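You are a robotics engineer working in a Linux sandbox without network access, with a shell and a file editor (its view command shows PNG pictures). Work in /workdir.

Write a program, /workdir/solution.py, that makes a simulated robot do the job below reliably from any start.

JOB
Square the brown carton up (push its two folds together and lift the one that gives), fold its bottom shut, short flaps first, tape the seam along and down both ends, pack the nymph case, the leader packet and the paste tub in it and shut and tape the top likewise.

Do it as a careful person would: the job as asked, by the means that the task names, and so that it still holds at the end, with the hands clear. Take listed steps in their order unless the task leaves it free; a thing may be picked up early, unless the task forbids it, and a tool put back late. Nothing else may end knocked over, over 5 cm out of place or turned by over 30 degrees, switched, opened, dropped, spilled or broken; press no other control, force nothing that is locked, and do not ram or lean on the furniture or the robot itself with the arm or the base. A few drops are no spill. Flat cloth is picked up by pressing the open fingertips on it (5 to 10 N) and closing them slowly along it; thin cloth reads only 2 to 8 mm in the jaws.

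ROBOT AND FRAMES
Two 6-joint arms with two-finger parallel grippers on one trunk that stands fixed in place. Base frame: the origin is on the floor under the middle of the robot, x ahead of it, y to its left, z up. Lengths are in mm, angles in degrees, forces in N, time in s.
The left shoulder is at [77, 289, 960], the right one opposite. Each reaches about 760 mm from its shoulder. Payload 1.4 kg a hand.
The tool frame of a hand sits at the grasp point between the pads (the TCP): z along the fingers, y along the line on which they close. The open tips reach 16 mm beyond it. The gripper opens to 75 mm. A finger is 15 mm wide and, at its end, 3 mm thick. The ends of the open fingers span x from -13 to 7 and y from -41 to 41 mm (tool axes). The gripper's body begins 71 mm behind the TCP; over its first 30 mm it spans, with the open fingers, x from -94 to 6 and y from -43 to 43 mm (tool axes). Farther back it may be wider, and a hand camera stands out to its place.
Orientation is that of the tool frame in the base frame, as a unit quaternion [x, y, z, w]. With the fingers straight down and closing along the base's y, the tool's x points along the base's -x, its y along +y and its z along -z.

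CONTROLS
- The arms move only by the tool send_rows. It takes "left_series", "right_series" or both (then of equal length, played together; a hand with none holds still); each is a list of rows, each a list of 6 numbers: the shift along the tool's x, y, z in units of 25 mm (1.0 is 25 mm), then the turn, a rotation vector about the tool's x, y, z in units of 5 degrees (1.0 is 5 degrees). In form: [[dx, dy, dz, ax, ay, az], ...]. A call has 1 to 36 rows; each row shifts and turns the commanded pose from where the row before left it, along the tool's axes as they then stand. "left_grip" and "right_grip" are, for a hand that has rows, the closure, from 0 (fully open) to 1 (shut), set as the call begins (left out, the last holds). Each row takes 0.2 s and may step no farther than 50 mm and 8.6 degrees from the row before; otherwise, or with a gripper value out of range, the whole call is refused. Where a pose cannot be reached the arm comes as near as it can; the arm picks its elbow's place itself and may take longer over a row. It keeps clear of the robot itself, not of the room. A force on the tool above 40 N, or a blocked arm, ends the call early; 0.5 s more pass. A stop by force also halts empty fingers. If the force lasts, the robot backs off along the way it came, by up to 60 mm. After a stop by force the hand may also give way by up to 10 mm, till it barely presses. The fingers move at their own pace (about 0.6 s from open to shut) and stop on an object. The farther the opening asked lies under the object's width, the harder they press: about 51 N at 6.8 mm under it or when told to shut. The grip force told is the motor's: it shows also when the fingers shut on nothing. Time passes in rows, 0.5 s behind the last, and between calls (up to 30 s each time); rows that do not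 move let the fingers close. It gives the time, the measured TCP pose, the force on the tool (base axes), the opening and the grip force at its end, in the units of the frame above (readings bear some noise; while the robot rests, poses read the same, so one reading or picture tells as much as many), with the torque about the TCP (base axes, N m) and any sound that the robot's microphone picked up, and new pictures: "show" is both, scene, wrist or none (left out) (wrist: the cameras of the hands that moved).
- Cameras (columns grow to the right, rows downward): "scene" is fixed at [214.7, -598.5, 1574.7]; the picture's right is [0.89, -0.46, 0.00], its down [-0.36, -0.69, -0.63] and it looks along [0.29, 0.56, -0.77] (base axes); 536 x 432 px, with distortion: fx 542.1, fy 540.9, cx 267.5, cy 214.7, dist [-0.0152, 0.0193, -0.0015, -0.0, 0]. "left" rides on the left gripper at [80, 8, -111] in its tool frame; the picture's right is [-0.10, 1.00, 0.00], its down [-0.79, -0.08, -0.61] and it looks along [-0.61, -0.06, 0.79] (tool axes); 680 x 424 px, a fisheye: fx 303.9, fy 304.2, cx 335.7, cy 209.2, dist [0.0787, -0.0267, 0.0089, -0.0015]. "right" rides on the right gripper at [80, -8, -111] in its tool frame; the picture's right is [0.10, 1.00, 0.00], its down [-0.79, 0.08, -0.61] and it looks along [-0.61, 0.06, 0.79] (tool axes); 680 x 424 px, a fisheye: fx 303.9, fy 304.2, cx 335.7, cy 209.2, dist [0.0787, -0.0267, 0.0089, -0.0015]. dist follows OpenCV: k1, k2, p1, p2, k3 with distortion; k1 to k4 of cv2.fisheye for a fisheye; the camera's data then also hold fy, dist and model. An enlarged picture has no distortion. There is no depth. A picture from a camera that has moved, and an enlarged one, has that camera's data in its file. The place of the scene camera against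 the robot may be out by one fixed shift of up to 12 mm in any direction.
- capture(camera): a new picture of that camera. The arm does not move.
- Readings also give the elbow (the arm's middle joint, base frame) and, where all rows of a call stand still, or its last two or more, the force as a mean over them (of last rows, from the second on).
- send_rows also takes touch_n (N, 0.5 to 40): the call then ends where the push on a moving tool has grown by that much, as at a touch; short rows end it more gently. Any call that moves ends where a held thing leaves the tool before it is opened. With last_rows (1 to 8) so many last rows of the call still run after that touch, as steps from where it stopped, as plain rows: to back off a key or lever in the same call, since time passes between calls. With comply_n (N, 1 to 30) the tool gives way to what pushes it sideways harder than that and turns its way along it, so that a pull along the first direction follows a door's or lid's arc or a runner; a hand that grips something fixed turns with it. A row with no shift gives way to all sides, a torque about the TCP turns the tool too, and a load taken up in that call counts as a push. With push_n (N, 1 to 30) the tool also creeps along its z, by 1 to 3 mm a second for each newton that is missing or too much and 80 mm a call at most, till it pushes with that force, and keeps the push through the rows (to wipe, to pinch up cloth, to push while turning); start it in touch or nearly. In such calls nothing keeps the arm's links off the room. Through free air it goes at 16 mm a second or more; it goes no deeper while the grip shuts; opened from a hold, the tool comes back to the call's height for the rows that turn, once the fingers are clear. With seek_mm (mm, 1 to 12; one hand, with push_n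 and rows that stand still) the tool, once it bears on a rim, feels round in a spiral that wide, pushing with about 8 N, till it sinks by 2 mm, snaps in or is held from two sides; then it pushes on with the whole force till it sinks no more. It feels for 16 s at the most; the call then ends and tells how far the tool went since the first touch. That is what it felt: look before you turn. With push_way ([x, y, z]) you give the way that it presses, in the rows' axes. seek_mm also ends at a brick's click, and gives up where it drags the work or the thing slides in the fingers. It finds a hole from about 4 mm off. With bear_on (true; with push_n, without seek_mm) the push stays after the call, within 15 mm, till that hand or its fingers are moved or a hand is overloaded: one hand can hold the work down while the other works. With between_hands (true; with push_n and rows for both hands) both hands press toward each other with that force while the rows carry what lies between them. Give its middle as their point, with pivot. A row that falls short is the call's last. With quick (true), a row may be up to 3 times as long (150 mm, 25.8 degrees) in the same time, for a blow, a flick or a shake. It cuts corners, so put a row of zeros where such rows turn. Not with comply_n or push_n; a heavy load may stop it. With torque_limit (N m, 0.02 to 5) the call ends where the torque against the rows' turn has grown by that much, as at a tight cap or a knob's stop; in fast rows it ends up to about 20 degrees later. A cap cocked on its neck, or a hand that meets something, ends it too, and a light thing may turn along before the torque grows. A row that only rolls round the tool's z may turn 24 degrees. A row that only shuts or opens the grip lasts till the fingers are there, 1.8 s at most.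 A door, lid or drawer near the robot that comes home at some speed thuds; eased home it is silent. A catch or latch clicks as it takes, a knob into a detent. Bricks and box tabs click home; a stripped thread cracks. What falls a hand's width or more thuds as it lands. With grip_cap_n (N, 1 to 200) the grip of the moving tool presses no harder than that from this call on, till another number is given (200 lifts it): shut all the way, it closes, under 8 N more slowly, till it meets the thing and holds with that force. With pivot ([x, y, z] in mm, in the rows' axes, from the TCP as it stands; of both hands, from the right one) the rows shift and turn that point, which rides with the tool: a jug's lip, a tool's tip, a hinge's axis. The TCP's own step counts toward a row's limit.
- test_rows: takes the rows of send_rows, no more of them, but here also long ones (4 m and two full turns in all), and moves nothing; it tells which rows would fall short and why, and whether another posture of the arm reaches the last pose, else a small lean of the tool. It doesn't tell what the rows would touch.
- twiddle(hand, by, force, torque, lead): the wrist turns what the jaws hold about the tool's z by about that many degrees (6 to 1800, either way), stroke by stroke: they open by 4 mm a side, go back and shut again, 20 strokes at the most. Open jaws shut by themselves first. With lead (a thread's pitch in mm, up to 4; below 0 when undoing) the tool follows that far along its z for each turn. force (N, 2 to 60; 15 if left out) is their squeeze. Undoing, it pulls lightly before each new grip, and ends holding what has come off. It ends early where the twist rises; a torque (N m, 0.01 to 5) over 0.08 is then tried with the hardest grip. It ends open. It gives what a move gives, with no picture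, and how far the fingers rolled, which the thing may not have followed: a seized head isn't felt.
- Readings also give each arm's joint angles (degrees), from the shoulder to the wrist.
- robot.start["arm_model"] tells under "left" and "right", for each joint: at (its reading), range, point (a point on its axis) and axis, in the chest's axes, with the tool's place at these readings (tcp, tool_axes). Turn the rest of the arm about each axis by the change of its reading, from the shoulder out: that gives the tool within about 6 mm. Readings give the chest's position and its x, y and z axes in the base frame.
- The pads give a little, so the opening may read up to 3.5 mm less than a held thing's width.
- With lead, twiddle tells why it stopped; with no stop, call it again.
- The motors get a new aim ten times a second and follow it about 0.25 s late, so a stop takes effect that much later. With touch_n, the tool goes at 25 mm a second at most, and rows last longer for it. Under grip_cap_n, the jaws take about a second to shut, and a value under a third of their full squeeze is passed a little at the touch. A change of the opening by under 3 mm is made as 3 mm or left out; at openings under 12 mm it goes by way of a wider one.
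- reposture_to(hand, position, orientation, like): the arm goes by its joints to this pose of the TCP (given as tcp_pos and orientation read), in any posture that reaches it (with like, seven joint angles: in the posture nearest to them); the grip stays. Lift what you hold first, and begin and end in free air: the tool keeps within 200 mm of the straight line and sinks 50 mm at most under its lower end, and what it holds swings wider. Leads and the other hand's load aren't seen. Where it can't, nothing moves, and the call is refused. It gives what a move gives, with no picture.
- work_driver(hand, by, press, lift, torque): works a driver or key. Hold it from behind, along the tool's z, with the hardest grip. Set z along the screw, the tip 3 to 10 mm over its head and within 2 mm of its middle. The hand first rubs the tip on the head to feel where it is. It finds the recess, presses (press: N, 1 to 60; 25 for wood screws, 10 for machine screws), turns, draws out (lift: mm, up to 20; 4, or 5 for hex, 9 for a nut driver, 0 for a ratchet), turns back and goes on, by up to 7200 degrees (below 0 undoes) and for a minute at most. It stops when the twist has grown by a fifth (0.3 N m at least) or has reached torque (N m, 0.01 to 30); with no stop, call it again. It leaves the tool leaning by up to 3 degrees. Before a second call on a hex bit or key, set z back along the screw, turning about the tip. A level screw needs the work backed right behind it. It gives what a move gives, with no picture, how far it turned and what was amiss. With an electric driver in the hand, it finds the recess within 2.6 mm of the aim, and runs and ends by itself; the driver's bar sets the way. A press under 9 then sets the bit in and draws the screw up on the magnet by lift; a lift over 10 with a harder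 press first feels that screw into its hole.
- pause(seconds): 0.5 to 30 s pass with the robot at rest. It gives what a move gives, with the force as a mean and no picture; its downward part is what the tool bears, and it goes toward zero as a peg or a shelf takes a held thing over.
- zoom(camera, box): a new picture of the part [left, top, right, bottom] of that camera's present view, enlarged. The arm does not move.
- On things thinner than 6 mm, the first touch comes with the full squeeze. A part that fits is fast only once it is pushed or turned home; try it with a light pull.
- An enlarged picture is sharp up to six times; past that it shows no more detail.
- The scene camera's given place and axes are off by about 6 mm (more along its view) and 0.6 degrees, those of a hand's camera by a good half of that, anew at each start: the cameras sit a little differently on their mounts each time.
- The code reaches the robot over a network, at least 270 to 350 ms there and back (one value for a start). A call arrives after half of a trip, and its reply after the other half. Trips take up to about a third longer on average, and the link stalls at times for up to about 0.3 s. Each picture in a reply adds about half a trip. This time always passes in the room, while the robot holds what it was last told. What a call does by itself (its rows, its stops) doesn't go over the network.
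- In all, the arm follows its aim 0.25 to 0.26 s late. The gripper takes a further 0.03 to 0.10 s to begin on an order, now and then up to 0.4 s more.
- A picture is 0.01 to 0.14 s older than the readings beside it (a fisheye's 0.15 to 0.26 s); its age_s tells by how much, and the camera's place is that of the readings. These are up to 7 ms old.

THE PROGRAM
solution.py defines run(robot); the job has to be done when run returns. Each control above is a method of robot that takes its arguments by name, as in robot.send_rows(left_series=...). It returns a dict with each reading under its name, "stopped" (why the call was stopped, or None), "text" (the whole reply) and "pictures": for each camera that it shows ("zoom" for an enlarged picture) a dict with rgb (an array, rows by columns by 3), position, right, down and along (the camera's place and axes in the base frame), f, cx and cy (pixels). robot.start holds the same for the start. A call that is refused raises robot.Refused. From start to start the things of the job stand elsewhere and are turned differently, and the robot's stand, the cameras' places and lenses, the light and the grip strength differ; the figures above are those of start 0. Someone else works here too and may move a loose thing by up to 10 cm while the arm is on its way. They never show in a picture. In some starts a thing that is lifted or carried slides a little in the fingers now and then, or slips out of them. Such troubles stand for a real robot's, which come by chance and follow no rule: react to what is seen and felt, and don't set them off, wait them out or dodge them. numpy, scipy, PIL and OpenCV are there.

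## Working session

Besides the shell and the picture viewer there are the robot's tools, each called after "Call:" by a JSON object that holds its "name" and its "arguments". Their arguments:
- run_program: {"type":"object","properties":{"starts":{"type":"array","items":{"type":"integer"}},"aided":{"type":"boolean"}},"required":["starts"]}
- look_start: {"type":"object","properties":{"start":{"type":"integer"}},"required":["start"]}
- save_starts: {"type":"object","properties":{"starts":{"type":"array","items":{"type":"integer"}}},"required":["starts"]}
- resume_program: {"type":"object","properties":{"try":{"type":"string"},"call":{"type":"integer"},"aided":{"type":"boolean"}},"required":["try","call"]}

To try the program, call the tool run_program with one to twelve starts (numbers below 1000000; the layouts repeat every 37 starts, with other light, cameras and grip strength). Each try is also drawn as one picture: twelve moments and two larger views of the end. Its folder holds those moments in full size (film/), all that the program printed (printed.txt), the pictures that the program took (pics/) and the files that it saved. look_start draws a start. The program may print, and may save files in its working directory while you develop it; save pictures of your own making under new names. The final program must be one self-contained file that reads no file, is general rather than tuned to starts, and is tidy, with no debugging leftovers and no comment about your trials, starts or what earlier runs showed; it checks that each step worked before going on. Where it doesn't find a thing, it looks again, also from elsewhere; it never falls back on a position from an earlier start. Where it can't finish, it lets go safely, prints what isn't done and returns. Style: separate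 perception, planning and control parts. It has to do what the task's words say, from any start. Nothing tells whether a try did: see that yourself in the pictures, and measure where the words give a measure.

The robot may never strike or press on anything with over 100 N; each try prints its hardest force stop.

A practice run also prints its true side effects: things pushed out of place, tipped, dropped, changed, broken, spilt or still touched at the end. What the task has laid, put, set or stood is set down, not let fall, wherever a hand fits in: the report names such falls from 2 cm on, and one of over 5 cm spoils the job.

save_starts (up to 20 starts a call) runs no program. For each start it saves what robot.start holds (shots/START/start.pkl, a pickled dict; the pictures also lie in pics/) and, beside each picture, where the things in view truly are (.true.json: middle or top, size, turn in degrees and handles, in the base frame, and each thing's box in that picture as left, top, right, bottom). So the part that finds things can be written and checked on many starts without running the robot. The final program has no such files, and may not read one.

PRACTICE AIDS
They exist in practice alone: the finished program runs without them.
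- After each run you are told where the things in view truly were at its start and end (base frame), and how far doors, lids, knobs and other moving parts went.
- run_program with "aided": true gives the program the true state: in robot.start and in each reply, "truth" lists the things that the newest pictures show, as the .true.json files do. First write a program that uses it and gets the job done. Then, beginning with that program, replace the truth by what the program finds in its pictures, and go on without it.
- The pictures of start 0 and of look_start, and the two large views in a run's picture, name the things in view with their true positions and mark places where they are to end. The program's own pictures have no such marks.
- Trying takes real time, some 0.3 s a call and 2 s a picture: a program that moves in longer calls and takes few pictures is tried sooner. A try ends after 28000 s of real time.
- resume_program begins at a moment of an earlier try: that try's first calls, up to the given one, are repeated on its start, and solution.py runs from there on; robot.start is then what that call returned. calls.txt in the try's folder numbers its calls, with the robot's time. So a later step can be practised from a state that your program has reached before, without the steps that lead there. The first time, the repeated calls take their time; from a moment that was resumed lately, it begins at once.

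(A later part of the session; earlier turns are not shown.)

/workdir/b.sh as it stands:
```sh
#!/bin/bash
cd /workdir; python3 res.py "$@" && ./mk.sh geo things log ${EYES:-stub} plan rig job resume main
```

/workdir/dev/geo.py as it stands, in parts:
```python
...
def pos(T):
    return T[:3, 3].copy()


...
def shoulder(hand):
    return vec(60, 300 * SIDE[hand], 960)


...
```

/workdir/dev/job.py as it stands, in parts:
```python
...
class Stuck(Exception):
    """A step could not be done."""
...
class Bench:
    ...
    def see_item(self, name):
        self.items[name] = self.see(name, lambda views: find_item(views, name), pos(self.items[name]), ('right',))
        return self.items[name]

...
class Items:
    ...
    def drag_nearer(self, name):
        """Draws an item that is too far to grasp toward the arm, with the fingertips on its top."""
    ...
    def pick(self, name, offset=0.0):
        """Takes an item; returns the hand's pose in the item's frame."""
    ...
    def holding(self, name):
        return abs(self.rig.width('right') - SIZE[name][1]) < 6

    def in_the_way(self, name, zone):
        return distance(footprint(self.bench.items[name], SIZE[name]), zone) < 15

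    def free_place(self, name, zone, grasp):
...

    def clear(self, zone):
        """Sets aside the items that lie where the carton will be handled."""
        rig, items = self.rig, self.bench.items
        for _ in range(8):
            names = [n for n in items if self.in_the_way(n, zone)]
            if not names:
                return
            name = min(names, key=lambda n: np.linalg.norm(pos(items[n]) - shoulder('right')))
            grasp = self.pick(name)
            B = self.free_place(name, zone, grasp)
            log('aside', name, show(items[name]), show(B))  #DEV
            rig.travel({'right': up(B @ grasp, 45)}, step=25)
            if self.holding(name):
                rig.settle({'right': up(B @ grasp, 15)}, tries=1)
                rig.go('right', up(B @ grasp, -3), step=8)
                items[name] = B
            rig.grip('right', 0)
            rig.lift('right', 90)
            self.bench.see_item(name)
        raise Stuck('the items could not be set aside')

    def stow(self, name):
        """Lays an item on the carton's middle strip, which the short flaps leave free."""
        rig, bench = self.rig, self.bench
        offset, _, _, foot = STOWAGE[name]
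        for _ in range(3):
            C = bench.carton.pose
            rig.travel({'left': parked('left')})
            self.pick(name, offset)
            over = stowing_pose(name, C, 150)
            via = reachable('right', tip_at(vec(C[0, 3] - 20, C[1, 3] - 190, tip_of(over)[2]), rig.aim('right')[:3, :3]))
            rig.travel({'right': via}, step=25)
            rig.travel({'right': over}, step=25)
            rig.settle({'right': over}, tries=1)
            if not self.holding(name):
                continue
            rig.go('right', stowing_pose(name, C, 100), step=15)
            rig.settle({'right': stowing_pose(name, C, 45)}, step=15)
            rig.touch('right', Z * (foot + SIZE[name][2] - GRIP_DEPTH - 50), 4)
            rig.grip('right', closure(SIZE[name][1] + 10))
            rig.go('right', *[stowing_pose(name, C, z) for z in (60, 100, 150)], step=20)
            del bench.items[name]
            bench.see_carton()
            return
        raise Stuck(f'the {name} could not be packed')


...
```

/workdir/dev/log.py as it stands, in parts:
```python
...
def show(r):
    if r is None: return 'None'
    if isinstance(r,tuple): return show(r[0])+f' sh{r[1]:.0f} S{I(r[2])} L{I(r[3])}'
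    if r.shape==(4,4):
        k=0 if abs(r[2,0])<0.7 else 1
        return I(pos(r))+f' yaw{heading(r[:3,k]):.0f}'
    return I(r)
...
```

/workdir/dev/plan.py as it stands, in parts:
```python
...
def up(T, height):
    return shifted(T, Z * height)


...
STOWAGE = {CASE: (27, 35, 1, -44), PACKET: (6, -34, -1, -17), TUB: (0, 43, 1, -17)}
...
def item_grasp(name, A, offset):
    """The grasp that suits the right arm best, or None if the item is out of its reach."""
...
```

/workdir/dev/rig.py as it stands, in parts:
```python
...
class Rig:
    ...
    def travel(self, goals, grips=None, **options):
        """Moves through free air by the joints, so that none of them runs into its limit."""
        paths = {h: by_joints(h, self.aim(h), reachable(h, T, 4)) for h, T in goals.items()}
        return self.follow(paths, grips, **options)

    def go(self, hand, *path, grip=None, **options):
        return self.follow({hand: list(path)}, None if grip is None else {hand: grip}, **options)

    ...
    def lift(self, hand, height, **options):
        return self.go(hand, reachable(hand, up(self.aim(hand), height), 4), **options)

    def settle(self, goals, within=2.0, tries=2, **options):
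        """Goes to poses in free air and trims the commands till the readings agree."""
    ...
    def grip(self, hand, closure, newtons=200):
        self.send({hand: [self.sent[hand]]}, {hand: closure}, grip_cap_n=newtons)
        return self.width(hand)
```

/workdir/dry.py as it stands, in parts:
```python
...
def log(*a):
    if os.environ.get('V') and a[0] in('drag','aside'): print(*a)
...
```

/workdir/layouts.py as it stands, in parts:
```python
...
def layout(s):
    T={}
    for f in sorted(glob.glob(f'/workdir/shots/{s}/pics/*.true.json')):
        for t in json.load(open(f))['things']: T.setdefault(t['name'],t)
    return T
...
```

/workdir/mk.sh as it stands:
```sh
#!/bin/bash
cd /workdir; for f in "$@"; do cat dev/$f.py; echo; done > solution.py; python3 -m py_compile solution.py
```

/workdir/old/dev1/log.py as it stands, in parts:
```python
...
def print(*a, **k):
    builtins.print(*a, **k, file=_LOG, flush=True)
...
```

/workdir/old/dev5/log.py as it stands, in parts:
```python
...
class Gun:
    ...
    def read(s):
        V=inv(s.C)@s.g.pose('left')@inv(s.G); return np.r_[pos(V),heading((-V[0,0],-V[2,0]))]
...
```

```bash
cd /workdir; sed -n 300,600p dev/job.py
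```

```text
        wall, top = HALF_LONG + BOARD + ROLLER, SHUT_FACE + ROLLER
        U = self.take(TAPING_GRASP)
        self.bias = np.zeros(4)
        rig.go('left', self.bearing(up(U, 170), TAPING_GRASP), step=15)
        rig.travel({'left': taping_pose(C, (-60, 260, 105), 92)}, step=25, turn=6)
        rig.go('left', taping_pose(C, (-140, 130, 95), 92), step=25)
        self.to(C, -142, 72, 92, step=15, gain=0.9)
        self.to(C, -128, 62, 92)
        C = self.sighted(C)
        self.to(C, -134, 40, 92)
        self.to(C, -134, -5, 92, step=12)
        rig.listen()
        self.to(C, -wall, -5, 92, (4, 0), 6, 'wall')
        for z in (20, 42):
            self.to(C, -wall, z, 92, (4, 1.5), 8, 'wall')
        log('near', rig.listen())  #DEV
        self.to(C, -wall, 56, 92, (1.5, 0), 8, 'wall')
        self.to(C, -108, top + 8, 92)
        self.to(C, -90, top + 6, 92)
        self.to(C, -88, top, 92, (0, -8), 8, 'top')
        for x in (-84, -56, -28):
            C = self.sighted(C)
            self.to(C, x, top, 92, (2.5, -8), 8, 'top')
        log('top', rig.listen())  #DEV
        self.leave_seam()
        for x, pitch in ((5, 80), (38, 63), (68, 49)):
            self.to(C, x, top, pitch, (2.5, -7), 8, 'top')
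        self.steady()
        C = self.sighted(C)
        self.to(C, 96, top, 39, (2.5, -7), 8, 'top')
        log('top2', rig.listen())  #DEV
        C = self.sighted(C)
        self.to(C, wall, top - 2, 37, (1.5, -2), 8, 'top')
        self.to(C, wall + 9, 48, 36)
        self.to(C, wall, 36, 36, (-4, 0), 8, 'wall')
        for z in (15, -8):
            self.to(C, wall, z, 37, (-4, -1), 8, 'wall')
        log('far', rig.listen())  #DEV
        for pitch in (45, 55, 63):
            self.to(C, wall, -8, pitch, (-4, 0), 8, 'wall')
            if 'snap' in rig.listen():
                log('snap', pitch)  #DEV
                break
        self.to(C, wall + 22, 5, pitch)
        self.to(C, wall + 18, 100, 72, step=20)
        rig.lift('right', 90, step=20)
        self.put_down()

    def leave_seam(self):
        """Once the tape holds the flaps, the right hand makes way."""
        C = self.bench.carton.pose
        self.rig.go('right', hold_pose(C, SHUT_FACE + 12, 18), step=12)
        self.rig.go('right', hold_pose(C, SHUT_FACE + 18, -90), step=20)

    def steady(self):
        """The right hand holds the carton beside the seam, against the push on the far end."""
        C = self.bench.carton.pose
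        self.rig.go('right', shifted(steady_pose(C, 25), -50 * C[:3, 1]), steady_pose(C, 18), step=20)
        self.rig.go('right', steady_pose(C, 0, 12), step=10)

    def put_down(self):
        U = gun_ready(self.bench.ground.edge)
        self.rig.travel({'left': self.bearing(up(U, 185), TAPING_GRASP)}, step=25, turn=6)
        self.rig.go('left', self.bearing(up(U, 20), TAPING_GRASP), step=20)
        self.release(U, TAPING_GRASP)


class Job:
    def __init__(self, robot):
        self.rig = Rig(robot)
        self.bench = Bench(self.rig)
        self.items = Items(self.rig, self.bench)
        self.gun = Gun(self.rig, self.bench)

    def place(self, z):
        x, y, yaw = self.bench.spot
        return placed(x, y, z, yaw)

    def flat_place(self):
        y = np.clip(self.bench.gun_footprint()[:, 1].min() - FOLD - 80, 0, 90)
        return placed(min(np.clip(self.bench.spot[0] + 45, 0, 445), self.bench.ground.back - 135), y, TABLE, 0)

    def make_room(self):
        self.bench.survey()
        F, goal = self.bench.flat, self.flat_place()
        swept = [footprint(blend(F, goal, t), FLAT_SIZE) for t in np.linspace(0.3, 1, 8)]
        fingers = footprint(goal @ pose((0, -FOLD - 25, 0)), (90, 60))
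        self.items.clear(np.vstack(swept + [fingers, footprint(self.place(TABLE), (310, 240))]))

    def fetch_flat(self):
        """Slides the flat carton to where both hands reach its folds, with its bottom flaps near."""
        rig, goal = self.rig, self.flat_place()
        for _ in range(9):
            F = self.bench.see_flat()
            turn = -heading(F[:3, 0])
            if gap(F, goal)[0] < 25 and abs(turn) < 8:
                return F
            turn = np.clip(turn, -50, 50)
            end = pose(pos(goal), rot(Z, turn) @ F[:3, :3])
            at = {h: (F[:3, :3].T @ rot(Z, -turn / 2) @ vec(-30, 92 * SIDE[h], 0))[:2] for h in HANDS}
            rig.travel({h: up(slide_pose(h, F, at[h]), 70) for h in HANDS}, SHUT)
            rig.settle({h: up(slide_pose(h, F, at[h]), 18) for h in HANDS}, tries=1)
            rig.follow({h: [slide_pose(h, blend(F, end, t), at[h], 6) for t in np.linspace(0, 1, 7)] for h in HANDS}, step=10)
            rig.follow({h: [up(slide_pose(h, end, at[h]), z) for z in (5, 90)] for h in HANDS}, step=20)
            self.bench.flat = end
        raise Stuck('the flat carton could not be slid into reach')

    def open_folds(self, F, height):
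        """Pushes the two folds together, lifts the right one and leads its wall past upright."""
        rig, beside = self.rig, {h: SIDE[h] * (FOLD + 22) for h in HANDS}
        rig.travel({h: fold_pose(h, F, beside[h], 90) for h in HANDS}, SHUT)
        rig.settle({h: fold_pose(h, F, beside[h], 18) for h in HANDS})
        tips = {}
        for h, lift in (('left', 1.0), ('right', height)):
            rig.touch(h, -40 * Z)
            floor = apply(inv(F), tip_of(rig.pose(h)))[2]
            rig.go(h, fold_pose(h, F, beside[h] - 5 * SIDE[h], floor + lift + 4), step=8)
            rig.settle({h: fold_pose(h, F, beside[h] - 10 * SIDE[h], floor + lift)}, 0.7, 1, step=8)
            tips[h] = floor + lift
        for force, lift in ((0, 0), (5, 0), (10, 0), (12, 6), (15, 12), (15, 24)):
            goals = {h: fold_pose(h, F, SIDE[h] * (FOLD + 2), tips[h] + lift * (h == 'right')) for h in HANDS}
            pushes = {h: -SIDE[h] * force * F[:3, 1] - 2 * Z * (h == 'left') for h in HANDS}
            rig.move({h: pressing(h, goals[h], pushes[h]) for h in HANDS}, step=4, turn=2)
        left = apply(inv(F), tip_of(rig.pose('left')))[1]
        hinge = vec(0, left - 2 * HALF_LONG - 3, tips['right'] + 1)
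        stop = pressing('left', fold_pose('left', F, left, tips['left']), -3 * F[:3, 1] - 2 * Z)
        rig.move({'left': stop, 'right': wall_pose(F, hinge, 14, 130)}, step=4, turn=2)
        rig.go('right', *[wall_pose(F, hinge, a, 125, 2) for a in (25, 40, 55, 70)], step=12)
        for _ in range(2):
            rig.go('right', *[wall_pose(F, hinge, a, 120, f) for a, f in ((85, 3), (100, 4), (115, 5), (132, 9))], step=10)
            rig.go('right', *[wall_pose(F, hinge, a, 120) for a in (120, 100, 80, 65)], step=20)
        rig.move({'left': fold_pose('left', F, left + 25, 15), 'right': wall_pose(F, hinge, 55, 140)}, step=15)
        rig.move({h: reachable(h, fold_pose(h, F, y, 190)) for h, y in zip(HANDS, (left + 50, -FOLD))})
        return F @ pose((0, left - FOLD - 2, 0))

    def square(self):
        bench = self.bench
        for height in (3.0, 1.5, 5.0, 2.5):
            F = self.open_folds(self.fetch_flat(), height)
            views = bench.watch(apply(F, (0, HALF_SHORT, 70)))
            tube = fit_carton(views, Carton(lying_tube(F)))
            if tube is not None and abs(tube.shear) < 20:
                bench.flat, bench.carton = None, tube
                return
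        raise Stuck('the carton did not square up')

    def stand_up(self):
        """Stands the tube on its top flaps and trues its corners."""
        rig, bench = self.rig, self.bench
        L, C = bench.carton.pose @ pose((bench.carton.offset(), 0, 0)), self.place(ON_FLAPS)
        grasp = upper_flap_grasp(15)
        entry = pose(pos(upper_flap_grasp(0)), grasp[:3, :3])
        rig.travel({'right': up(L @ backed(entry, 70), 60)}, {'right': 0.2})
        rig.settle({'right': L @ backed(entry, 60)}, tries=1)
        rig.settle({'right': L @ entry}, step=20)
        rig.go('right', L @ grasp, grip=1, step=5, grip_cap_n=200)
        rig.wait(1)
        log('pinch', rig.width('right'))  #DEV
        lifted = shifted(L, vec(0, 10, 50))
        path = [blend(lifted, up(C, 25), t) @ upper_flap_grasp(15 - 15 * t) for t in np.linspace(0, 1, 8)]
        rig.go('right', path[0], step=10)
        rig.go('right', *path, step=20, turn=5)
        rig.settle({'right': up(C, 18) @ upper_flap_grasp(0)}, tries=1)
        rig.go('right', C @ upper_flap_grasp(0), step=8)
        rig.travel({'left': truing_pose(C, 165, 110)}, {'left': 1})
        rig.go('left', truing_pose(C, 165))
        rig.go('left', truing_pose(C, 90), truing_pose(C, 135), step=8)
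        rig.go('left', truing_pose(C, 160, 120))
        rig.grip('right', 0.5)
        rig.go('right', backed(rig.aim('right'), 70), up(backed(rig.aim('right'), 70), 40))
        bench.see_carton(pose=C, shear=0.0)

    def splay(self):
        """Bends the long flaps outward, so that the short ones pass between them."""
        rig, C = self.rig, self.bench.carton.pose

        def tips(y, z):
            return {h: splay_pose(h, C, y, z) for h in HANDS}

        rig.travel(tips(52, 150), SHUT)
        rig.settle(tips(52, 135), tries=1)
        for y, z, step in ((52, 96, 12), (84, 96, 6), (58, 100, 10), (58, 160, 30)):
            rig.move(tips(y, z), step=step)
        self.bench.see_carton()

    def fold_shorts(self):
        """Folds both short flaps far past level, so that they spring back no farther than level."""
        rig, bench = self.rig, self.bench
        for _ in range(3):
            self.splay()
            C = bench.carton.pose
            first = min(bench.carton.shorts) - 25
            rig.travel({h: short_pose(h, C, -25, lift=62) for h in HANDS}, SHUT)
            rig.settle({h: short_pose(h, C, first) for h in HANDS}, tries=1, step=15)
            angles = [*np.arange(first + 25, 146, 15), 155]
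            stopped = rig.follow({h: [short_pose(h, C, a, min(5.5, a / 4) if a < 80 else 4) for a in angles] for h in HANDS}, step=8)
            if not stopped:
                rig.wait(15)
                rig.follow({h: [short_pose(h, C, a) for a in (130, 105, 80, 55)] for h in HANDS}, step=15)
            rig.move({h: short_pose(h, C, 55, lift=70) for h in HANDS}, step=20)
            if min(bench.see_carton(shorts=(90.0, 90.0)).shorts) > 85:
                return
        raise Stuck('the short flaps do not stay down')

    def fold_longs(self):
        """Creases the long flaps one by one, then holds both down with the right hand."""
        rig, bench = self.rig, self.bench
        for side in (-1, 1):
            C = bench.carton.pose
            over = long_pose(C, side, 0, lift=60 if side > 0 else 35, inward=-12)
            rig.travel({'left': parked('left'), 'right': over}, {'right': 1})
            rig.settle({'right': long_pose(C, side, 0, lift=22, inward=-12)}, tries=1)
            forces = (3, 6, 8, 8, 8, 8, 8, 8) if side < 0 else (3, 6, 8, 8, 8, 12, 14, 15)
            path = [long_pose(C, side, a, f, inward=5 * (side < 0 or a < 40))
                    for a, f in zip((5, 12, 20, 30, 45, 60, 75, 90), forces)]
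            rig.go('right', *path, step=8)
            rig.wait(5)
            rig.go('right', long_pose(C, side, 90, lift=70), step=15)
            bench.see_carton(longs=(50.0 * (side > 0), 50.0))
        C = bench.carton.pose
        aside = watching('left', pos(C) + 50 * Z, slant=55, distance=450)
        rig.travel({'left': aside, 'right': hold_pose(C, 130, 38)}, {'right': 1})
        rig.settle({'right': hold_pose(C, 110, 38)}, tries=1)
        rig.go('right', *[hold_pose(C, *p) for p in ((80, 35, 8), (65, 28, 12), (55, 18, 14), (49, 18, 14))], step=8)
        bench.carton = fit_carton([rig.view(h) for h in HANDS], bench.carton._replace(longs=(90.0, 90.0)))

    def close_end(self):
        self.fold_shorts()
        self.fold_longs()
        self.gun.tape()
        C = self.bench.see_carton().pose
        self.bench.watch(apply(C, (100, 0, 20)), ('left',), bearing=heading(C[:3, 0]) - 125, slant=55, distance=260)

    def turn_over(self):
        """Tips the carton onto its far end with both hands, then stands it on its bottom with the left."""
        rig, bench = self.rig, self.bench
        C, (x, y, _) = bench.carton.pose, bench.spot
        end = placed(min(x - 25, bench.ground.back - 181), y, TABLE, 5)

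        def clamp(angle, force=0.0, clear=0.0, lift=0.0):
            return {h: up(clamp_pose(h, C, end, angle, force, clear), lift) for h in HANDS}

        rig.travel(clamp(0, 0, 18, 50), SHUT)
        rig.settle(clamp(0, 0, 18), tries=1, step=15)
        rig.move(clamp(0), step=5)
        angles = (0, 5, 10, 15, 22, 30, 38, 45, 52, 60, 66, 72, 78, 84, 90)
        rig.follow({h: [clamp(a, 12)[h] for a in angles] for h in HANDS}, step=8, turn=4)
        rig.move(clamp(90, 0, 18), step=6)
        rig.move({h: reachable(h, T) for h, T in clamp(90, 0, 40, 60).items()})
        lying = end @ pose((LONG_HINGE + FLAP, 0, 103.5), rot(Y, -90))
        N = bench.see_carton(pose=lying, shorts=(0.0, 0.0), longs=(0.0, 0.0), legs=90.0).pose
        C = self.place(ON_BOTTOM)
        grasp = side_flap_grasp(N, C)
        rig.travel({'left': up(N @ backed(grasp, 52), 120), 'right': parked('right')}, {'left': 0.3})
        rig.settle({'left': N @ backed(grasp, 52)}, tries=1)
        rig.settle({'left': N @ grasp}, tries=1, step=12)
        log('pinch', rig.grip('left', 1))  #DEV
        rig.go('left', *[righting(N, C, t) @ grasp for t in np.linspace(0, 1, 9)], step=15, turn=5)
        rig.settle({'left': righting(N, C, 1) @ grasp}, tries=1)
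        rig.go('left', C @ grasp, step=6)
        rig.grip('left', 0.5)
        rig.go('left', backed(rig.aim('left'), 45))
        bench.see_carton(pose=C)

    def pack(self):
        self.splay()
        for name in (CASE, PACKET, TUB):
            self.items.stow(name)

    def steps(self):
        return [('make room for the carton', self.make_room),
                ('square the carton up', self.square),
                ('stand it bottom up', self.stand_up),
                ('lay the tape gun ready', lambda: self.gun.lay(gun_ready(self.bench.ground.edge))),
                ('shut and tape the bottom', self.close_end),
                ('turn the carton over', self.turn_over),
                ('pack the items', self.pack),
                ('shut and tape the top', self.close_end),
                ('put the tape gun back', lambda: self.gun.lay(self.gun.home))]
```

```bash
cd /workdir; cat dev/log.py dev/stub.py dev/main.py dev/resume.py res.py dry.py lg.sh
```

```text
import builtins, pickle
np.set_printoptions(precision=1, suppress=True, linewidth=200)
_LOG = open('log.txt', 'w'); _REC = open('rec.pkl', 'wb'); SEEN=[]; _N=[0]
def log(*a): builtins.print(*a, file=_LOG, flush=True)
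def I(v): return ','.join(str(int(round(x))) for x in v)
def dump(*a): pickle.dump(a,_REC); _REC.flush()
def trace(g, hands):
    import sys
    r = g.last; s = ''; f=sys._getframe(1)
    while f.f_locals.get('self') is g: f=f.f_back
    dump('move',dict(g.sent),{k:v for k,v in r.items() if k not in('pictures','text','truth')},f.f_code.co_name,f.f_lineno)
    for h in hands:
        P, A = g.pose(h), g.aim(h)
        s += f" {h[0]} {I(pos(P))} d{I(pos(P)-pos(A))} r{I(rotvec(P@inv(A)))} F{I(r[h+'_force'])} w{g.width(h):.0f} m{joints(h,g.sent[h])[1]:.0f}"
    st = str(r['stopped'] or '')
    st = ('touch' if 'changed by as much' in st else '!STOP '+st[:110]) if st else ''
    extra = ['!'+l[:12]+l[-90:] for l in r['text'].split('\n') if any(k in l for k in ('fell short', 'falls short', 'out of reach'))]
    log(f"#{r['clock']:.0f} {f.f_code.co_name}{s} {st} {' '.join(extra)[:150]} {r.get('heard','')}")
def seen(g,hand,reply):
    T={t['name']:t for t in reply.get('truth',[])}; SEEN.append(T); _N[0]=g
    dump('view',hand,g.pose(hand),g.width(hand),T,g.last['clock'],{h:g.pose(h) for h in HANDS})
def merged(views):
    T={}
    for v in views: T.update(SEEN[v.id])
    return T
def record(fn,views,args,res):
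    dump('call',fn,[v.id for v in views],args,tuple(res) if isinstance(res,tuple) else res)
    log('  >',fn,args[0] if fn=='find_item' else '',show(res)); return res
def show(r):
    if r is None: return 'None'
    if isinstance(r,tuple): return show(r[0])+f' sh{r[1]:.0f} S{I(r[2])} L{I(r[3])}'
    if r.shape==(4,4):
        k=0 if abs(r[2,0])<0.7 else 1
        return I(pos(r))+f' yaw{heading(r[:3,k]):.0f}'
    return I(r)
def true_flat(views):
    T=merged(views)
    if 'brown carton' in T:
        t=T['brown carton']; return placed(*t['centre'][:2],TABLE,t['yaw']+90)@pose((0,-70,0))
    for n,y in (('brown carton back wall',-70),('brown carton left wall',100)):
        if n in T:
            t=T[n]; return placed(*t['centre'][:2],TABLE,heading(t['axis'])+180)@pose((0,-y,0))
def true_gun(views,guess):
    t=merged(views).get('red tape gun')
    return None if t is None else placed(*t['centre'],t['yaw'])@pose(-GUN_MIDDLE)
def true_item(views,name,guess):
    t=merged(views).get(name)
    if t is None: return None
    yaw=t['yaw']
    if guess is not None: yaw=heading(guess[:3,0])+(0 if name==TUB else wrap(yaw-heading(guess[:3,0]),180))
    return placed(*t['centre'],yaw)
def true_carton(views,guess):
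    T={k.replace('brown carton','c'):v for k,v in merged(views).items()}
    ws=[k for k in ('c left wall','c right wall','c back wall') if k in T]
    if not ws: return None
    w=T[ws[0]]['now']; w=180-w if 'back' in ws[0] else w
    if w<45: return None
    loc={'c':(70*cos(w),72*sin(w),0),'c back wall':(-70*cos(w),-72*sin(w),0),'c left wall':(102,0,0),'c right wall':(-102,0,0)}
    ks=[k for k in loc if k in T]
    if len(ks)<2: return None
    A=np.array([loc[k] for k in ks],float); B=np.array([T[k]['centre'] for k in ks])
    R=Rotation.align_vectors(np.vstack([B-B.mean(0),150*vec(*T[ws[0]]['axis'])]),np.vstack([A-A.mean(0),150*Z]))[0].as_matrix()
    K=pose(B.mean(0)-R@A.mean(0),R); e='bottom'; sh=90-w; names=('left','right')
    if K[:3,2]@guess.pose[:3,2]<0: K=K@pose(R=rot(Y,180)); e='top'; sh=-sh; names=names[::-1]
    f=lambda n,d: T.get(f'c {n} {e} flap',{'now':d})['now']
    tilt=np.linalg.norm(rotvec(rot(Z,-heading((K[:3,:3]@guess.pose[:3,:3].T)[:,0]))@K[:3,:3]@guess.pose[:3,:3].T))
    if tilt>3: log('  ! tilt',round(tilt))
    if tilt>25: return None
    return Carton(K,sh,tuple(f(n,d) for n,d in zip(names,guess.shorts)),tuple(f(n,d) for n,d in zip(('front','back'),guess.longs)),guess.legs)
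def true_roller(view,carton,guess):
    g=_N[0]; t=SEEN[view.id].get('red tape gun')
    if t is None:
        r=g.robot.capture(camera='left'); dump('skip'); t={t['name']:t for t in r.get('truth',[])}.get('red tape gun')
    if t is None: return None
    U=g.pose('left')@inv(TAPING_GRASP)
    a=unit(apply(U,(-235.5,33.5,0))-apply(U,GUN_MIDDLE)); b=unit(vec(*t['handles'][0])-vec(*t['centre']))
    R=from_rotvec(np.degrees(np.cross(a,b)))@U[:3,:3]
    log('   guess',I(guess))
    return apply(inv(carton.pose),vec(*t['centre'])-R@GUN_MIDDLE)
from collections import namedtuple
class Carton(namedtuple('Carton','pose shear shorts longs legs',defaults=(0.0,(0.0,0.0),(0.0,0.0),0.0))):
    def offset(self): return -HALF_SHORT*sin(self.shear)
class View:
    def __init__(s,pic,tcp,hand,width): s.pic,s.tcp,s.hand,s.width=pic,tcp,hand,width; s.id=len(SEEN)-1
def find_flat(views): return record('find_flat',views,(),true_flat(views))
def find_gun(views,guess=None): return record('find_gun',views,(guess,),true_gun(views,guess))
def find_item(views,name,guess=None): return record('find_item',views,(name,guess),true_item(views,name,guess))
def fit_carton(views,guess,steady=False): return record('fit_carton',views,(tuple(guess),steady),true_carton(views,guess))
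def find_roller(view,carton,guess): return record('find_roller',[view],(tuple(carton),guess),true_roller(view,carton,guess))
class Ground:
    def __init__(s,views,loose):
        record('Ground',views,(loose,),None); t=merged(views)['scrap tray']['centre']
        s.tray=vec(*t[:2]); s.edge=t[0]-185; s.back=t[0]+125
    def room(s,P):
        q=np.abs(P-s.tray)-(42,52)
        return min((P[:,0]-s.edge).min(),np.linalg.norm(np.maximum(q,0),axis=1).min(),(P[:,1]-(s.tray[1]-140)).min())
Rig.seen=seen
def run(robot):
    import traceback
    job=Job(robot); steps=job.steps(); first=0
    if STATE:
        S=pickle.loads(bytes.fromhex(STATE)); first=S['k']
        job.rig.sent,job.rig.trim=S['sent'],S['trim']; job.gun.home=S['home']
        for k,v in S['bench'].items(): setattr(job.bench,k,v)
        if job.bench.carton is not None: job.bench.carton=Carton(*job.bench.carton)
        job.bench.ground=Ground.__new__(Ground); job.bench.ground.__dict__=S['ground']
    for k,(name,step) in list(enumerate(steps))[first:LAST]:
        b=job.bench
        if k:
            job.rig.wait(0.5)
            dump('state',dict(k=k,clock=job.rig.last['clock'],sent=job.rig.sent,trim=job.rig.trim,home=job.gun.home,ground=b.ground.__dict__,bench=dict(flat=b.flat,gun=b.gun,carton=None if b.carton is None else tuple(b.carton),spot=b.spot,items=b.items)))
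        log('==',k,name)
        try: step()
        except Exception: log('!!',traceback.format_exc()[-600:]); print('failed',name); return
    log('== done')
STATE=''
LAST=3
"""res.py RUN STEP [LAST] -> dev/resume.py ; res.py - 0 LAST for a fresh run"""
import sys,glob,pickle
def recs(d):
    f=open(d+'/rec.pkl','rb')
    while True:
        try: yield pickle.load(f)
        except EOFError: return
if __name__=='__main__':
    last=int(sys.argv[3]) if len(sys.argv)>3 else 99; st=''
    if sys.argv[1]!='-':
        d=glob.glob(f'/workdir/runs/{sys.argv[1]}*')[0]
        S=[r[1] for r in recs(d) if r[0]=='state' and r[1]['k']==int(sys.argv[2])][0]; st=pickle.dumps(S).hex()
        L=[l.split() for l in open(d+'/calls.txt') if l.split() and l.split()[0].isdigit()]
        print(d.split('/')[-1],min(L,key=lambda l:abs(float(l[1])-S['clock'])))
    open('/workdir/dev/resume.py','w').write(f'STATE={st!r}\nLAST={last}\n')
"""dry run with a perfect robot: IK margins, arm-arm clearance, leaflet, trunk"""
import sys,os,collections,traceback
sys.path.insert(0,'/workdir'); from layouts import layout
import clear as CL
os.chdir('/tmp')
for f in 'geo things log stub plan rig job'.split(): exec(compile(open(f'/workdir/dev/{f}.py').read(),f+'.py','exec'))
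def log(*a):
    if os.environ.get('V') and a[0] in('drag','aside'): print(*a)
def dump(*a): pass
Rig.seen=lambda g,h,r: SEEN.append({})
W={}
class Fake:
    def __init__(s):
        s.T={'left':pose((317,104,967),DOWN),'right':pose((238,-485,1010),DOWN)}; s.w={h:75 for h in HANDS}; s.t=0; s.start=s.reply(); s.rows=[]; s.n=0;s.p=0
    def reply(s,**k):
        r=dict(stopped=None,clock=s.t,text='',heard='rip snap',pictures={h:None for h in HANDS})
        for h in HANDS: r[h+'_tcp_pos']=pos(s.T[h]); r[h+'_orientation']=Rotation.from_matrix(s.T[h][:3,:3]).as_quat(); r[h+'_gripper_width']=s.w[h]
        r.update(k); return r
    def capture(s,camera): s.p+=1; return s.reply()
    def pause(s,seconds): s.t+=seconds; return s.reply()
    def send_rows(s,**a):
        s.n+=1; s.rows=[]; hs=[h for h in HANDS if h+'_series' in a]; n=len(a[hs[0]+'_series']); st=None
        if 'touch_n' in a: n=(n+1)//2; st='touch'
        for h in hs:
            if h+'_grip' in a: s.w[h]=75*(1-a[h+'_grip'])
            if a.get(h+'_grip')==1 and 'grip_cap_n' in a:
                f=sys._getframe()
                while f and f.f_code.co_name not in('pick','take'): f=f.f_back
                s.w[h]=3.5 if f is None else 22 if f.f_code.co_name=='take' else SIZE[f.f_locals['name']][1]
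        for i in range(n):
            for h in hs:
                r=vec(*a[h+'_series'][i]); s.T[h]=s.T[h]@pose(r[:3]*25,from_rotvec(r[3:]*5))
            s.rows.append(dict(s.T))
        s.t+=0.2*n+0.9; return s.reply(stopped=st)
def trace(g,hands):
    f=sys._getframe(1)
    while f.f_locals.get('self') is g: f=f.f_back
    while f.f_code.co_name in('to','watch','<lambda>','see','see_carton','see_gun','see_item','see_flat'): f=f.f_back
    key=f'{W["k"]}{f.f_code.co_name}:{f.f_lineno}'; rows=g.robot.rows
    def note(kind,v): W['res'][key,kind]=min(W['res'].get((key,kind),999),v)
    for T in rows[::-3]:
        A={h:CL.armpts(h,T[h],g.width(h)) for h in HANDS}
        note('arms',CL.pp(A['left'][::2],A['right'][::2])-32)
        for h in hands:
            note('ik-'+h[0],joints(h,T[h])[1]-1); P=A[h]
            if h=='left' and W['job'].gun.in_hand and W['k'] in(4,7): P=np.vstack([P,CL.tf(T[h]@inv(TAPING_GRASP),CL.gunpts())])
            m=(np.abs(P[:,1]-W['ly'])<175)&(P[:,2]-P[:,3]<1000)
            if m.any(): note('leaf-'+h[0],((W['back']+(P[m,2]-730)*0.43-P[m,0])*0.92-P[m,3]).min()-10)
            for zt,xf in ((865,172),(975,78)):
                m=(P[:,2]-P[:,3]<zt)&(np.abs(P[:,1])<(330 if zt<900 else 215))
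                if m.any(): note('trunk-'+h[0],(P[m,0]-P[m,3]).min()-xf)
            if h=='left' and W['job'].gun.in_hand: note('gunarm',CL.pp(CL.tf(T[h]@inv(TAPING_GRASP),CL.gunpts()),A['right'])-15 if W['k'] in(4,7) else 99)
def find_flat(views): return W['job'].bench.flat if W['job'].bench.flat is not None else W['flat']
def find_gun(views,guess=None): return W['job'].bench.gun if W['job'].bench.gun is not None else W['gun']
def find_item(views,name,guess=None): return W['job'].bench.items.get(name,W['items'][name])
def fit_carton(views,guess,steady=False): return guess
def find_roller(view,carton,guess): return guess
def merged(views): return {'scrap tray':{'centre':W['tray']}}
def record(*a): pass
TRAY={8:(560,-255),13:(510,-355),16:(460,-355),21:(510,-255),22:(510,-255),27:(410,-405),31:(560,-305),34:(560,-255),35:(510,-305),36:(560,-305)}
def one(s):
    L=layout(s); tray=L['scrap tray']['centre'][:2] if 'scrap tray' in L else vec(*L['spool nut']['centre'][:2])+(0,200) if 'spool nut' in L else TRAY[s]; d=vec(*tray)-(460,-355)
    c=L.get('brown carton',{'centre':vec(435,180)+d,'yaw':-90}); gun=L.get('red tape gun',{'centre':vec(454,415)+d,'yaw':0})
    W.update(tray=tray,back=585+d[0],ly=110+d[1],res={},flat=placed(*c['centre'][:2],TABLE,c['yaw']+90)@pose((0,-70,0)),gun=placed(*gun['centre'][:2],GUN_LEVEL,gun['yaw'])@pose(-GUN_MIDDLE),items={n:placed(*L[n]['centre'],L[n]['yaw']) for n in SIZE})
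    job=W['job']=Job(Fake()); moved=''
    for k,(name,step) in enumerate(job.steps()[:int(os.environ.get('N',99))]):
        W['k']=k
        try: step()
        except Exception: print(s,'FAIL',name,traceback.format_exc()[-500:]); break
        if k==0: moved={n[:2]:I(pos(A)[:2]) for n,A in job.bench.items.items() if gap(A,W['items'][n])[0]>1}
    r=job.rig.robot
    print(s,'d',d,I(job.bench.spot),moved,' '.join(f'{k}/{kind}{v:.0f}' for (k,kind),v in W['res'].items() if v<0),flush=True)
for s in sys.argv[1:]: one(int(s))
#!/bin/bash
d=$(ls -d /workdir/runs/* | tail -1); [ -n "$1" ] && d=$(ls -d /workdir/runs/$1*)
sed 's/STOP stopped in row/STOP row/; s/the force on the tool changed by as much as was asked.*/touch/; s/\[ */[/g; s/  */ /g' $d/log.txt | cut -c1-${W:-220}
```

View /workdir/runs/056_start6/pics/000_scene.png

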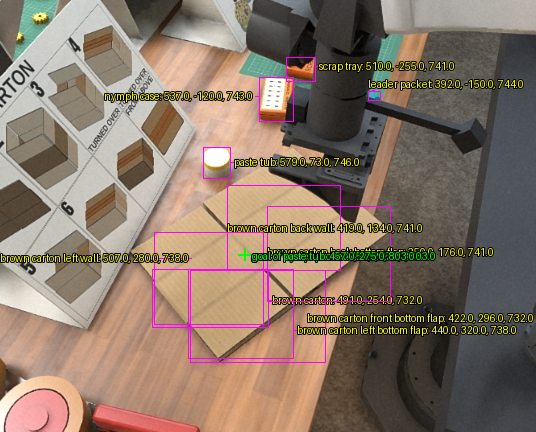

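```bash
cd /workdir; cat layouts.py ortho.py | head -90; python3 - <<'E'
from layouts import layout
import numpy as np
for s in range(37):
    L=layout(s)
    t=L.get('scrap tray',{}).get('centre')
    print(s,None if t is None else np.round(t[:2]).astype(int),[(n[:2],*np.round(L[n]['centre'][:2]).astype(int).tolist(),int(L[n]['yaw'])) for n in ('nymph case','leader packet','paste tub') if n in L])
E
```

```text
import json,glob,numpy as np
def layout(s):
    T={}
    for f in sorted(glob.glob(f'/workdir/shots/{s}/pics/*.true.json')):
        for t in json.load(open(f))['things']: T.setdefault(t['name'],t)
    return T
if __name__=='__main__':
  for s in range(37):
    T=layout(s)
    def f(n):
        if n not in T: return '       -      '
        t=T[n]; return '%4d,%4d,%4d'%(t['centre'][0],t['centre'][1],t.get('yaw',0))
    print('%2d'%s,'|'.join(f(n) for n in ('brown carton','red tape gun','nymph case','leader packet','paste tub','scrap tray','carton leaflet')))
import sys,json; sys.path.insert(0,'dev')
from base import *
src=open('dev/log.py').read(); exec(src[src.index('def project'):src.index('def zoom_at')])
def loadpic(f):
    p=json.load(open(f[:-4]+'.json')); p['rgb']=cv2.imread(f)[:,:,::-1].copy(); return p
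def ortho(p,x0,x1,y0,y1,z,s=3,grid=20):
    xs=np.arange(x0,x1,1/s); ys=np.arange(y1,y0,-1/s)
    G=np.stack(np.broadcast_arrays(xs[None,:],ys[:,None],z),-1).reshape(-1,3)
    uv=project(p,G).reshape(len(ys),len(xs),2).astype(np.float32)
    im=cv2.remap(p['rgb'][:,:,::-1].copy(),uv[...,0],uv[...,1],cv2.INTER_LINEAR)
    for x in range(int(np.ceil(x0/grid))*grid,x1,grid):
        u=int((x-x0)*s); cv2.line(im,(u,0),(u,10),(0,255,255),1); cv2.putText(im,str(x),(u-12,22),0,0.4,(0,255,255),1)
        for y in range(int(np.ceil(y0/grid))*grid,y1,grid): cv2.circle(im,(u,int((y1-y)*s)),1,(0,255,255),-1)
    for y in range(int(np.ceil(y0/grid))*grid,y1,grid): cv2.putText(im,str(y),(2,int((y1-y)*s)+4),0,0.4,(0,255,255),1)
    return im
0 [ 560 -455] [('ny', 622, -329, -147), ('le', 481, -345, 33), ('pa', 418, -247, 153)]
1 [ 510 -355] [('ny', 491, -242, -171), ('le', 419, -133, -95), ('pa', 541, -152, 124)]
2 [ 460 -405] [('ny', 590, -235, -94), ('le', 450, -216, -98), ('pa', 334, -270, -135)]
3 [ 410 -255] [('ny', 582, -89, 87), ('le', 324, -5, 12), ('pa', 255, -86, -126)]
4 [ 410 -355] [('ny', 525, -198, -67), ('le', 388, -249, -156), ('pa', 273, -220, 48)]
5 [ 510 -355] [('ny', 674, -245, -110), ('le', 564, -214, 142), ('pa', 338, -233, 150)]
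6 [ 510 -255] [('ny', 537, -120, -77), ('le', 392, -150, -120), ('pa', 579, 73, -80)]
7 [ 410 -305] [('ny', 559, -158, 158), ('le', 422, -140, -155), ('pa', 310, -161, -160)]
8 None [('ny', 421, -62, 90), ('le', 382, -199, -83), ('pa', 514, -43, -161)]
9 [ 460 -355] [('ny', 596, -183, 109), ('le', 492, -209, -32), ('pa', 303, -208, 107)]
10 [ 460 -355] [('ny', 603, -208, 153), ('le', 381, -120, 108), ('pa', 294, -128, -130)]
11 [ 510 -255] [('ny', 524, 7, 94), ('le', 388, -159, 59), ('pa', 369, -15, 108)]
12 [ 460 -355] [('ny', 347, -264, 180), ('le', 440, -130, 142), ('pa', 287, -144, 120)]
13 None [('ny', 320, -122, 40), ('le', 552, -203, 116), ('pa', 322, -240, 146)]
14 [ 460 -405] [('ny', 611, -216, 90), ('le', 507, -206, -164), ('pa', 393, -212, -110)]
15 [ 510 -305] [('ny', 559, -139, -163), ('le', 442, -168, 12), ('pa', 422, -41, -67)]
16 None [('ny', 541, -203, 88), ('le', 449, -127, 157), ('pa', 350, -242, 60)]
17 [ 460 -405] [('ny', 508, -248, -73), ('le', 371, -201, 71), ('pa', 310, -293, -174)]
18 [ 460 -455] [('ny', 532, -246, -132), ('le', 309, -317, -77), ('pa', 360, -214, 132)]
19 [ 560 -405] [('ny', 444, -172, -100), ('le', 559, -257, 84), ('pa', 560, -153, 114)]
20 [ 460 -355] [('ny', 571, -183, -118), ('le', 448, -245, -86), ('pa', 355, -228, 38)]
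21 None [('ny', 686, -155, -20), ('le', 506, -136, -39), ('pa', 448, 11, 132)]
22 None [('ny', 711, -124, 111), ('le', 546, -87, -126), ('pa', 410, -60, 59)]
23 [ 410 -305] [('ny', 349, -96, -26), ('le', 498, -118, -70), ('pa', 239, -94, 105)]
24 [ 510 -305] [('ny', 506, -148, 86), ('le', 334, -43, 86), ('pa', 403, -85, 93)]
25 [ 460 -355] [('ny', 605, -185, 170), ('le', 456, -186, 73), ('pa', 334, -205, -86)]
26 [ 460 -355] [('ny', 660, -217, 66), ('le', 418, -204, 77), ('pa', 337, -246, 31)]
27 None [('ny', 601, -276, -4), ('le', 323, -280, 175), ('pa', 276, -178, 169)]
28 [ 460 -305] [('ny', 614, -108, 177), ('le', 477, -77, -111), ('pa', 321, -198, 85)]
29 [ 460 -405] [('ny', 619, -238, 62), ('le', 348, -236, 14), ('pa', 327, -136, 88)]
30 [ 460 -305] [('ny', 622, -141, 160), ('le', 410, -138, -64), ('pa', 302, -34, -75)]
31 None [('ny', 737, -190, -146), ('le', 566, -130, -159), ('pa', 610, -4, 34)]
32 [ 460 -305] [('ny', 661, -189, -12), ('le', 516, -173, -162), ('pa', 396, -75, -129)]
33 [ 560 -305] [('ny', 676, -117, 23), ('le', 494, -115, -86), ('pa', 417, -92, 114)]
34 None [('ny', 733, -157, -100), ('le', 545, -88, 62), ('pa', 456, -47, -73)]
35 None [('ny', 584, -111, -35), ('le', 456, -172, -152), ('pa', 592, -225, -179)]
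36 None [('ny', 711, -206, -44), ('le', 480, -164, 118), ('pa', 412, -42, -14)]
```

View /workdir/runs/056_start6/pics/000_right.png

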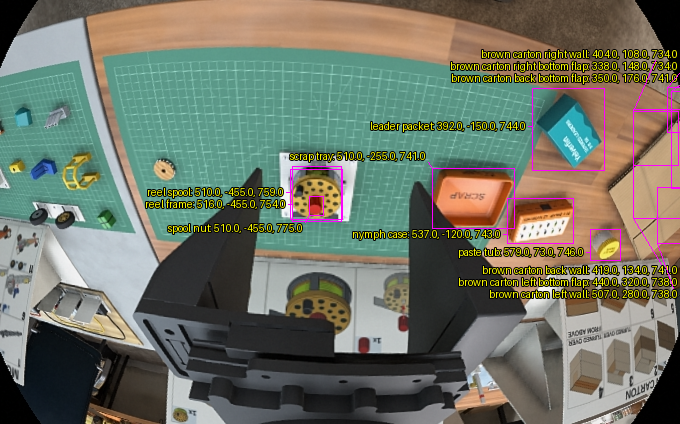

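```bash
cd /workdir; python3 - <<'E'
s=open('dev/stub.py').read()
s=s.replace("""        return min((P[:,0]-s.edge).min(),np.linalg.norm(np.maximum(q,0),axis=1).min(),(P[:,1]-(s.tray[1]-140)).min())""",
"""        r=np.abs(P-s.tray+(0,200))-(55,55)
        return min((P[:,0]-s.edge).min(),np.linalg.norm(np.maximum(q,0),axis=1).min(),np.linalg.norm(np.maximum(r,0),axis=1).min(),(P[:,1]-(s.tray[1]-340)).min(),(s.tray[0]+np.where(P[:,1]<s.tray[1]+20,70,330)-P[:,0]).min())""")
open('dev/stub.py','w').write(s)
E
time (V=1 N=1 python3 dry.py 6 22 34 3 & V=1 N=1 python3 dry.py 11 31 23 8; wait)
```

```text
aside leader packet 392,-150,744 yaw-120 405,-220,744 yaw-92
aside nymph case 537,-120,743 yaw-77 385,-380,743 yaw-89
drag paste tub 579,73,746 -91,-201,0 197
aside paste tub 488,-128,746 yaw-80 385,-500,746 yaw73
6 d [ 50. 100.] 405,36,33 {'ny': '385,-380', 'le': '405,-220', 'pa': '385,-500'} 0clear:189/ik-r-6
aside leader packet 388,-159,744 yaw59 405,-220,744 yaw88
aside paste tub 369,-15,746 yaw108 405,-340,746 yaw128
drag nymph case 524,7,743 -83,-55,0 230
aside nymph case 441,-48,743 yaw94 385,-460,743 yaw-101
11 d [ 50. 100.] 405,36,33 {'ny': '385,-460', 'le': '405,-220', 'pa': '405,-340'} 0clear:189/ik-r-2
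drag paste tub 610,-4,746 -141,-76,0 108
aside paste tub 469,-80,746 yaw34 455,-220,746 yaw11
31 d [100.  50.] 448,22,29 {'pa': '455,-220'} 
aside paste tub 410,-60,746 yaw59 405,-320,746 yaw27
drag leader packet 546,-87,744 -73,-32,0 234
aside leader packet 473,-119,744 yaw-126 405,-220,744 yaw-92
22 d [ 50. 100.] 405,36,33 {'le': '405,-220', 'pa': '405,-320'} 
aside paste tub 456,-47,746 yaw-73 455,-200,746 yaw179
drag leader packet 545,-88,744 -55,-24,0 238
aside leader packet 490,-112,744 yaw62 455,-320,744 yaw-78
34 d [100. 100.] 448,22,29 {'le': '455,-320', 'pa': '455,-200'} 
aside paste tub 239,-94,746 yaw105 305,-200,746 yaw82
aside nymph case 349,-96,743 yaw-26 305,-360,743 yaw-89
aside leader packet 498,-118,744 yaw-70 505,-180,744 yaw-90
23 d [-50.  50.] 348,55,40 {'ny': '305,-360', 'le': '505,-180', 'pa': '305,-200'} 0pick:140/trunk-r-7 0clear:189/ik-r-4
aside paste tub 255,-86,746 yaw-126 305,-240,746 yaw-91
aside leader packet 324,-5,744 yaw12 305,-360,744 yaw61
3 d [-50. 100.] 348,55,40 {'le': '305,-360', 'pa': '305,-240'} 0clear:189/ik-r-4
aside nymph case 421,-62,743 yaw90 405,-360,743 yaw-85
aside paste tub 514,-43,746 yaw-161 465,-200,746 yaw-1
8 d [50. 50.] 405,36,33 {'ny': '405,-360', 'pa': '465,-200'} 
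real	0m11.927s
user	0m21.777s
sys	0m0.537s
```

```bash
cd /workdir; python3 - <<'E'
s=open('dev/job.py').read()
a=s.index("    def clear(self, zone):"); b=s.index("    def stow(self, name):")
s=s[:a]+'''    def set_aside(self, name, zone):
        rig, items = self.rig, self.bench.items
        grasp = self.pick(name)
        B = self.free_place(name, zone, grasp)
        log('aside', name, show(items[name]), show(B))  #DEV
        rig.travel({'right': up(B @ grasp, 45)}, step=25)
        if self.holding(name):
            rig.settle({'right': up(B @ grasp, 15)}, tries=1)
            rig.go('right', up(B @ grasp, -3), step=8)
            items[name] = B
        rig.grip('right', 0)
        rig.go('right', up(B @ grasp, 45))
        rig.lift('right', 50)

    def clear(self, zone):
        """Brings all items within reach, but away from where the carton will be handled."""
        items = self.bench.items
        for _ in range(14):
            far = [n for n in items if item_grasp(n, items[n], STOWAGE[n][0]) is None]
            names = far + [n for n in items if self.in_the_way(n, zone)]
            if not names:
                return
            name = min(names, key=lambda n: np.linalg.norm(pos(items[n]) - shoulder('right')))
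            if name in far:
                self.bench.see_item(name)
                self.drag_nearer(name)
            else:
                self.set_aside(name, zone)
            self.bench.see_item(name)
        raise Stuck('the items could not be brought within reach and out of the way')

'''+s[b:]
open('dev/job.py','w').write(s)
E
time (V=1 N=1 python3 dry.py $(seq 0 18) > /tmp/a.txt & V=1 N=1 python3 dry.py $(seq 19 36) > /tmp/b.txt; wait); cat /tmp/a.txt /tmp/b.txt | awk '/^drag/{printf "%s:%s:%s ", $3,$5,$6; next} /^aside/{printf "A "; next} {print "<-",$1, $NF}'
```

```text
A case:-101,65,0:143 <- 0 0clear:199/ik-r-0
A <- 1 '385,-220'}
A case:-64,-48,0:225 <- 2 '455,-260'}
A A case:-93,-37,0:230 A <- 3 0clear:199/ik-r-4
<- 4 {}
packet:-59,-10,0:238 case:-158,27,0:76 <- 5 '505,-224'}
A A tub:-91,-201,0:197 A <- 6 0clear:199/ik-r-6
A A case:-58,-16,0:238 <- 7 0clear:199/ik-r-4
A A <- 8 '465,-200'}
case:-78,-17,0:108 <- 9 '518,-200'}
A A case:-114,81,0:208 A <- 10 '355,-240'}
A A case:-83,-55,0:230 A <- 11 0clear:199/ik-r-2
A A <- 12 '515,-220'}
A <- 13 '425,-220'}
A A case:-99,-15,0:94 <- 14 '395,-260'}
A A case:-57,-18,0:238 A <- 15 '405,-360'}
A <- 16 '355,-380'}
A <- 17 '395,-260'}
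A <- 18 '415,-300'}
A A <- 19 '455,-480'}
case:-85,53,0:216 A <- 20 '355,-380'}
A A case:-175,-41,0:211 <- 21 '405,-360'}
A packet:-73,-32,0:234 A case:-220,0,0:202 A <- 22 0clear:199/ik-r-1
A A A <- 23 0clear:199/ik-r-4
A A A <- 24 '405,-380'}
A case:-117,76,0:208 A <- 25 '455,-220'}
case:-139,-19,0:222 <- 26 '521,-236'}
case:-80,-4,0:234 <- 27 '521,-280'}
A case:-113,-39,0:226 A <- 28 '355,-360'}
A case:-110,48,0:138 A <- 29 '475,-260'}
A A case:-115,-33,0:226 A <- 30 '355,-240'}
packet:-76,-25,0:234 A tub:-141,-76,0:108 A case:-239,24,0:89 A <- 31 '455,-340'}
A case:-157,-29,0:80 <- 32 '355,-220'}
A A case:-200,-5,0:206 A <- 33 0clear:199/ik-r-0
A packet:-55,-24,0:238 A case:-240,13,0:70 A <- 34 '455,-200'}
A case:-100,-8,0:226 A <- 35 '475,-220'}
A A case:-223,89,0:193 A <- 36 '455,-280'}
real	0m48.646s
user	1m28.485s
sys	0m1.506s
```

```bash
cd /workdir; ./b.sh - 0 99
```

```text
(no output)
```

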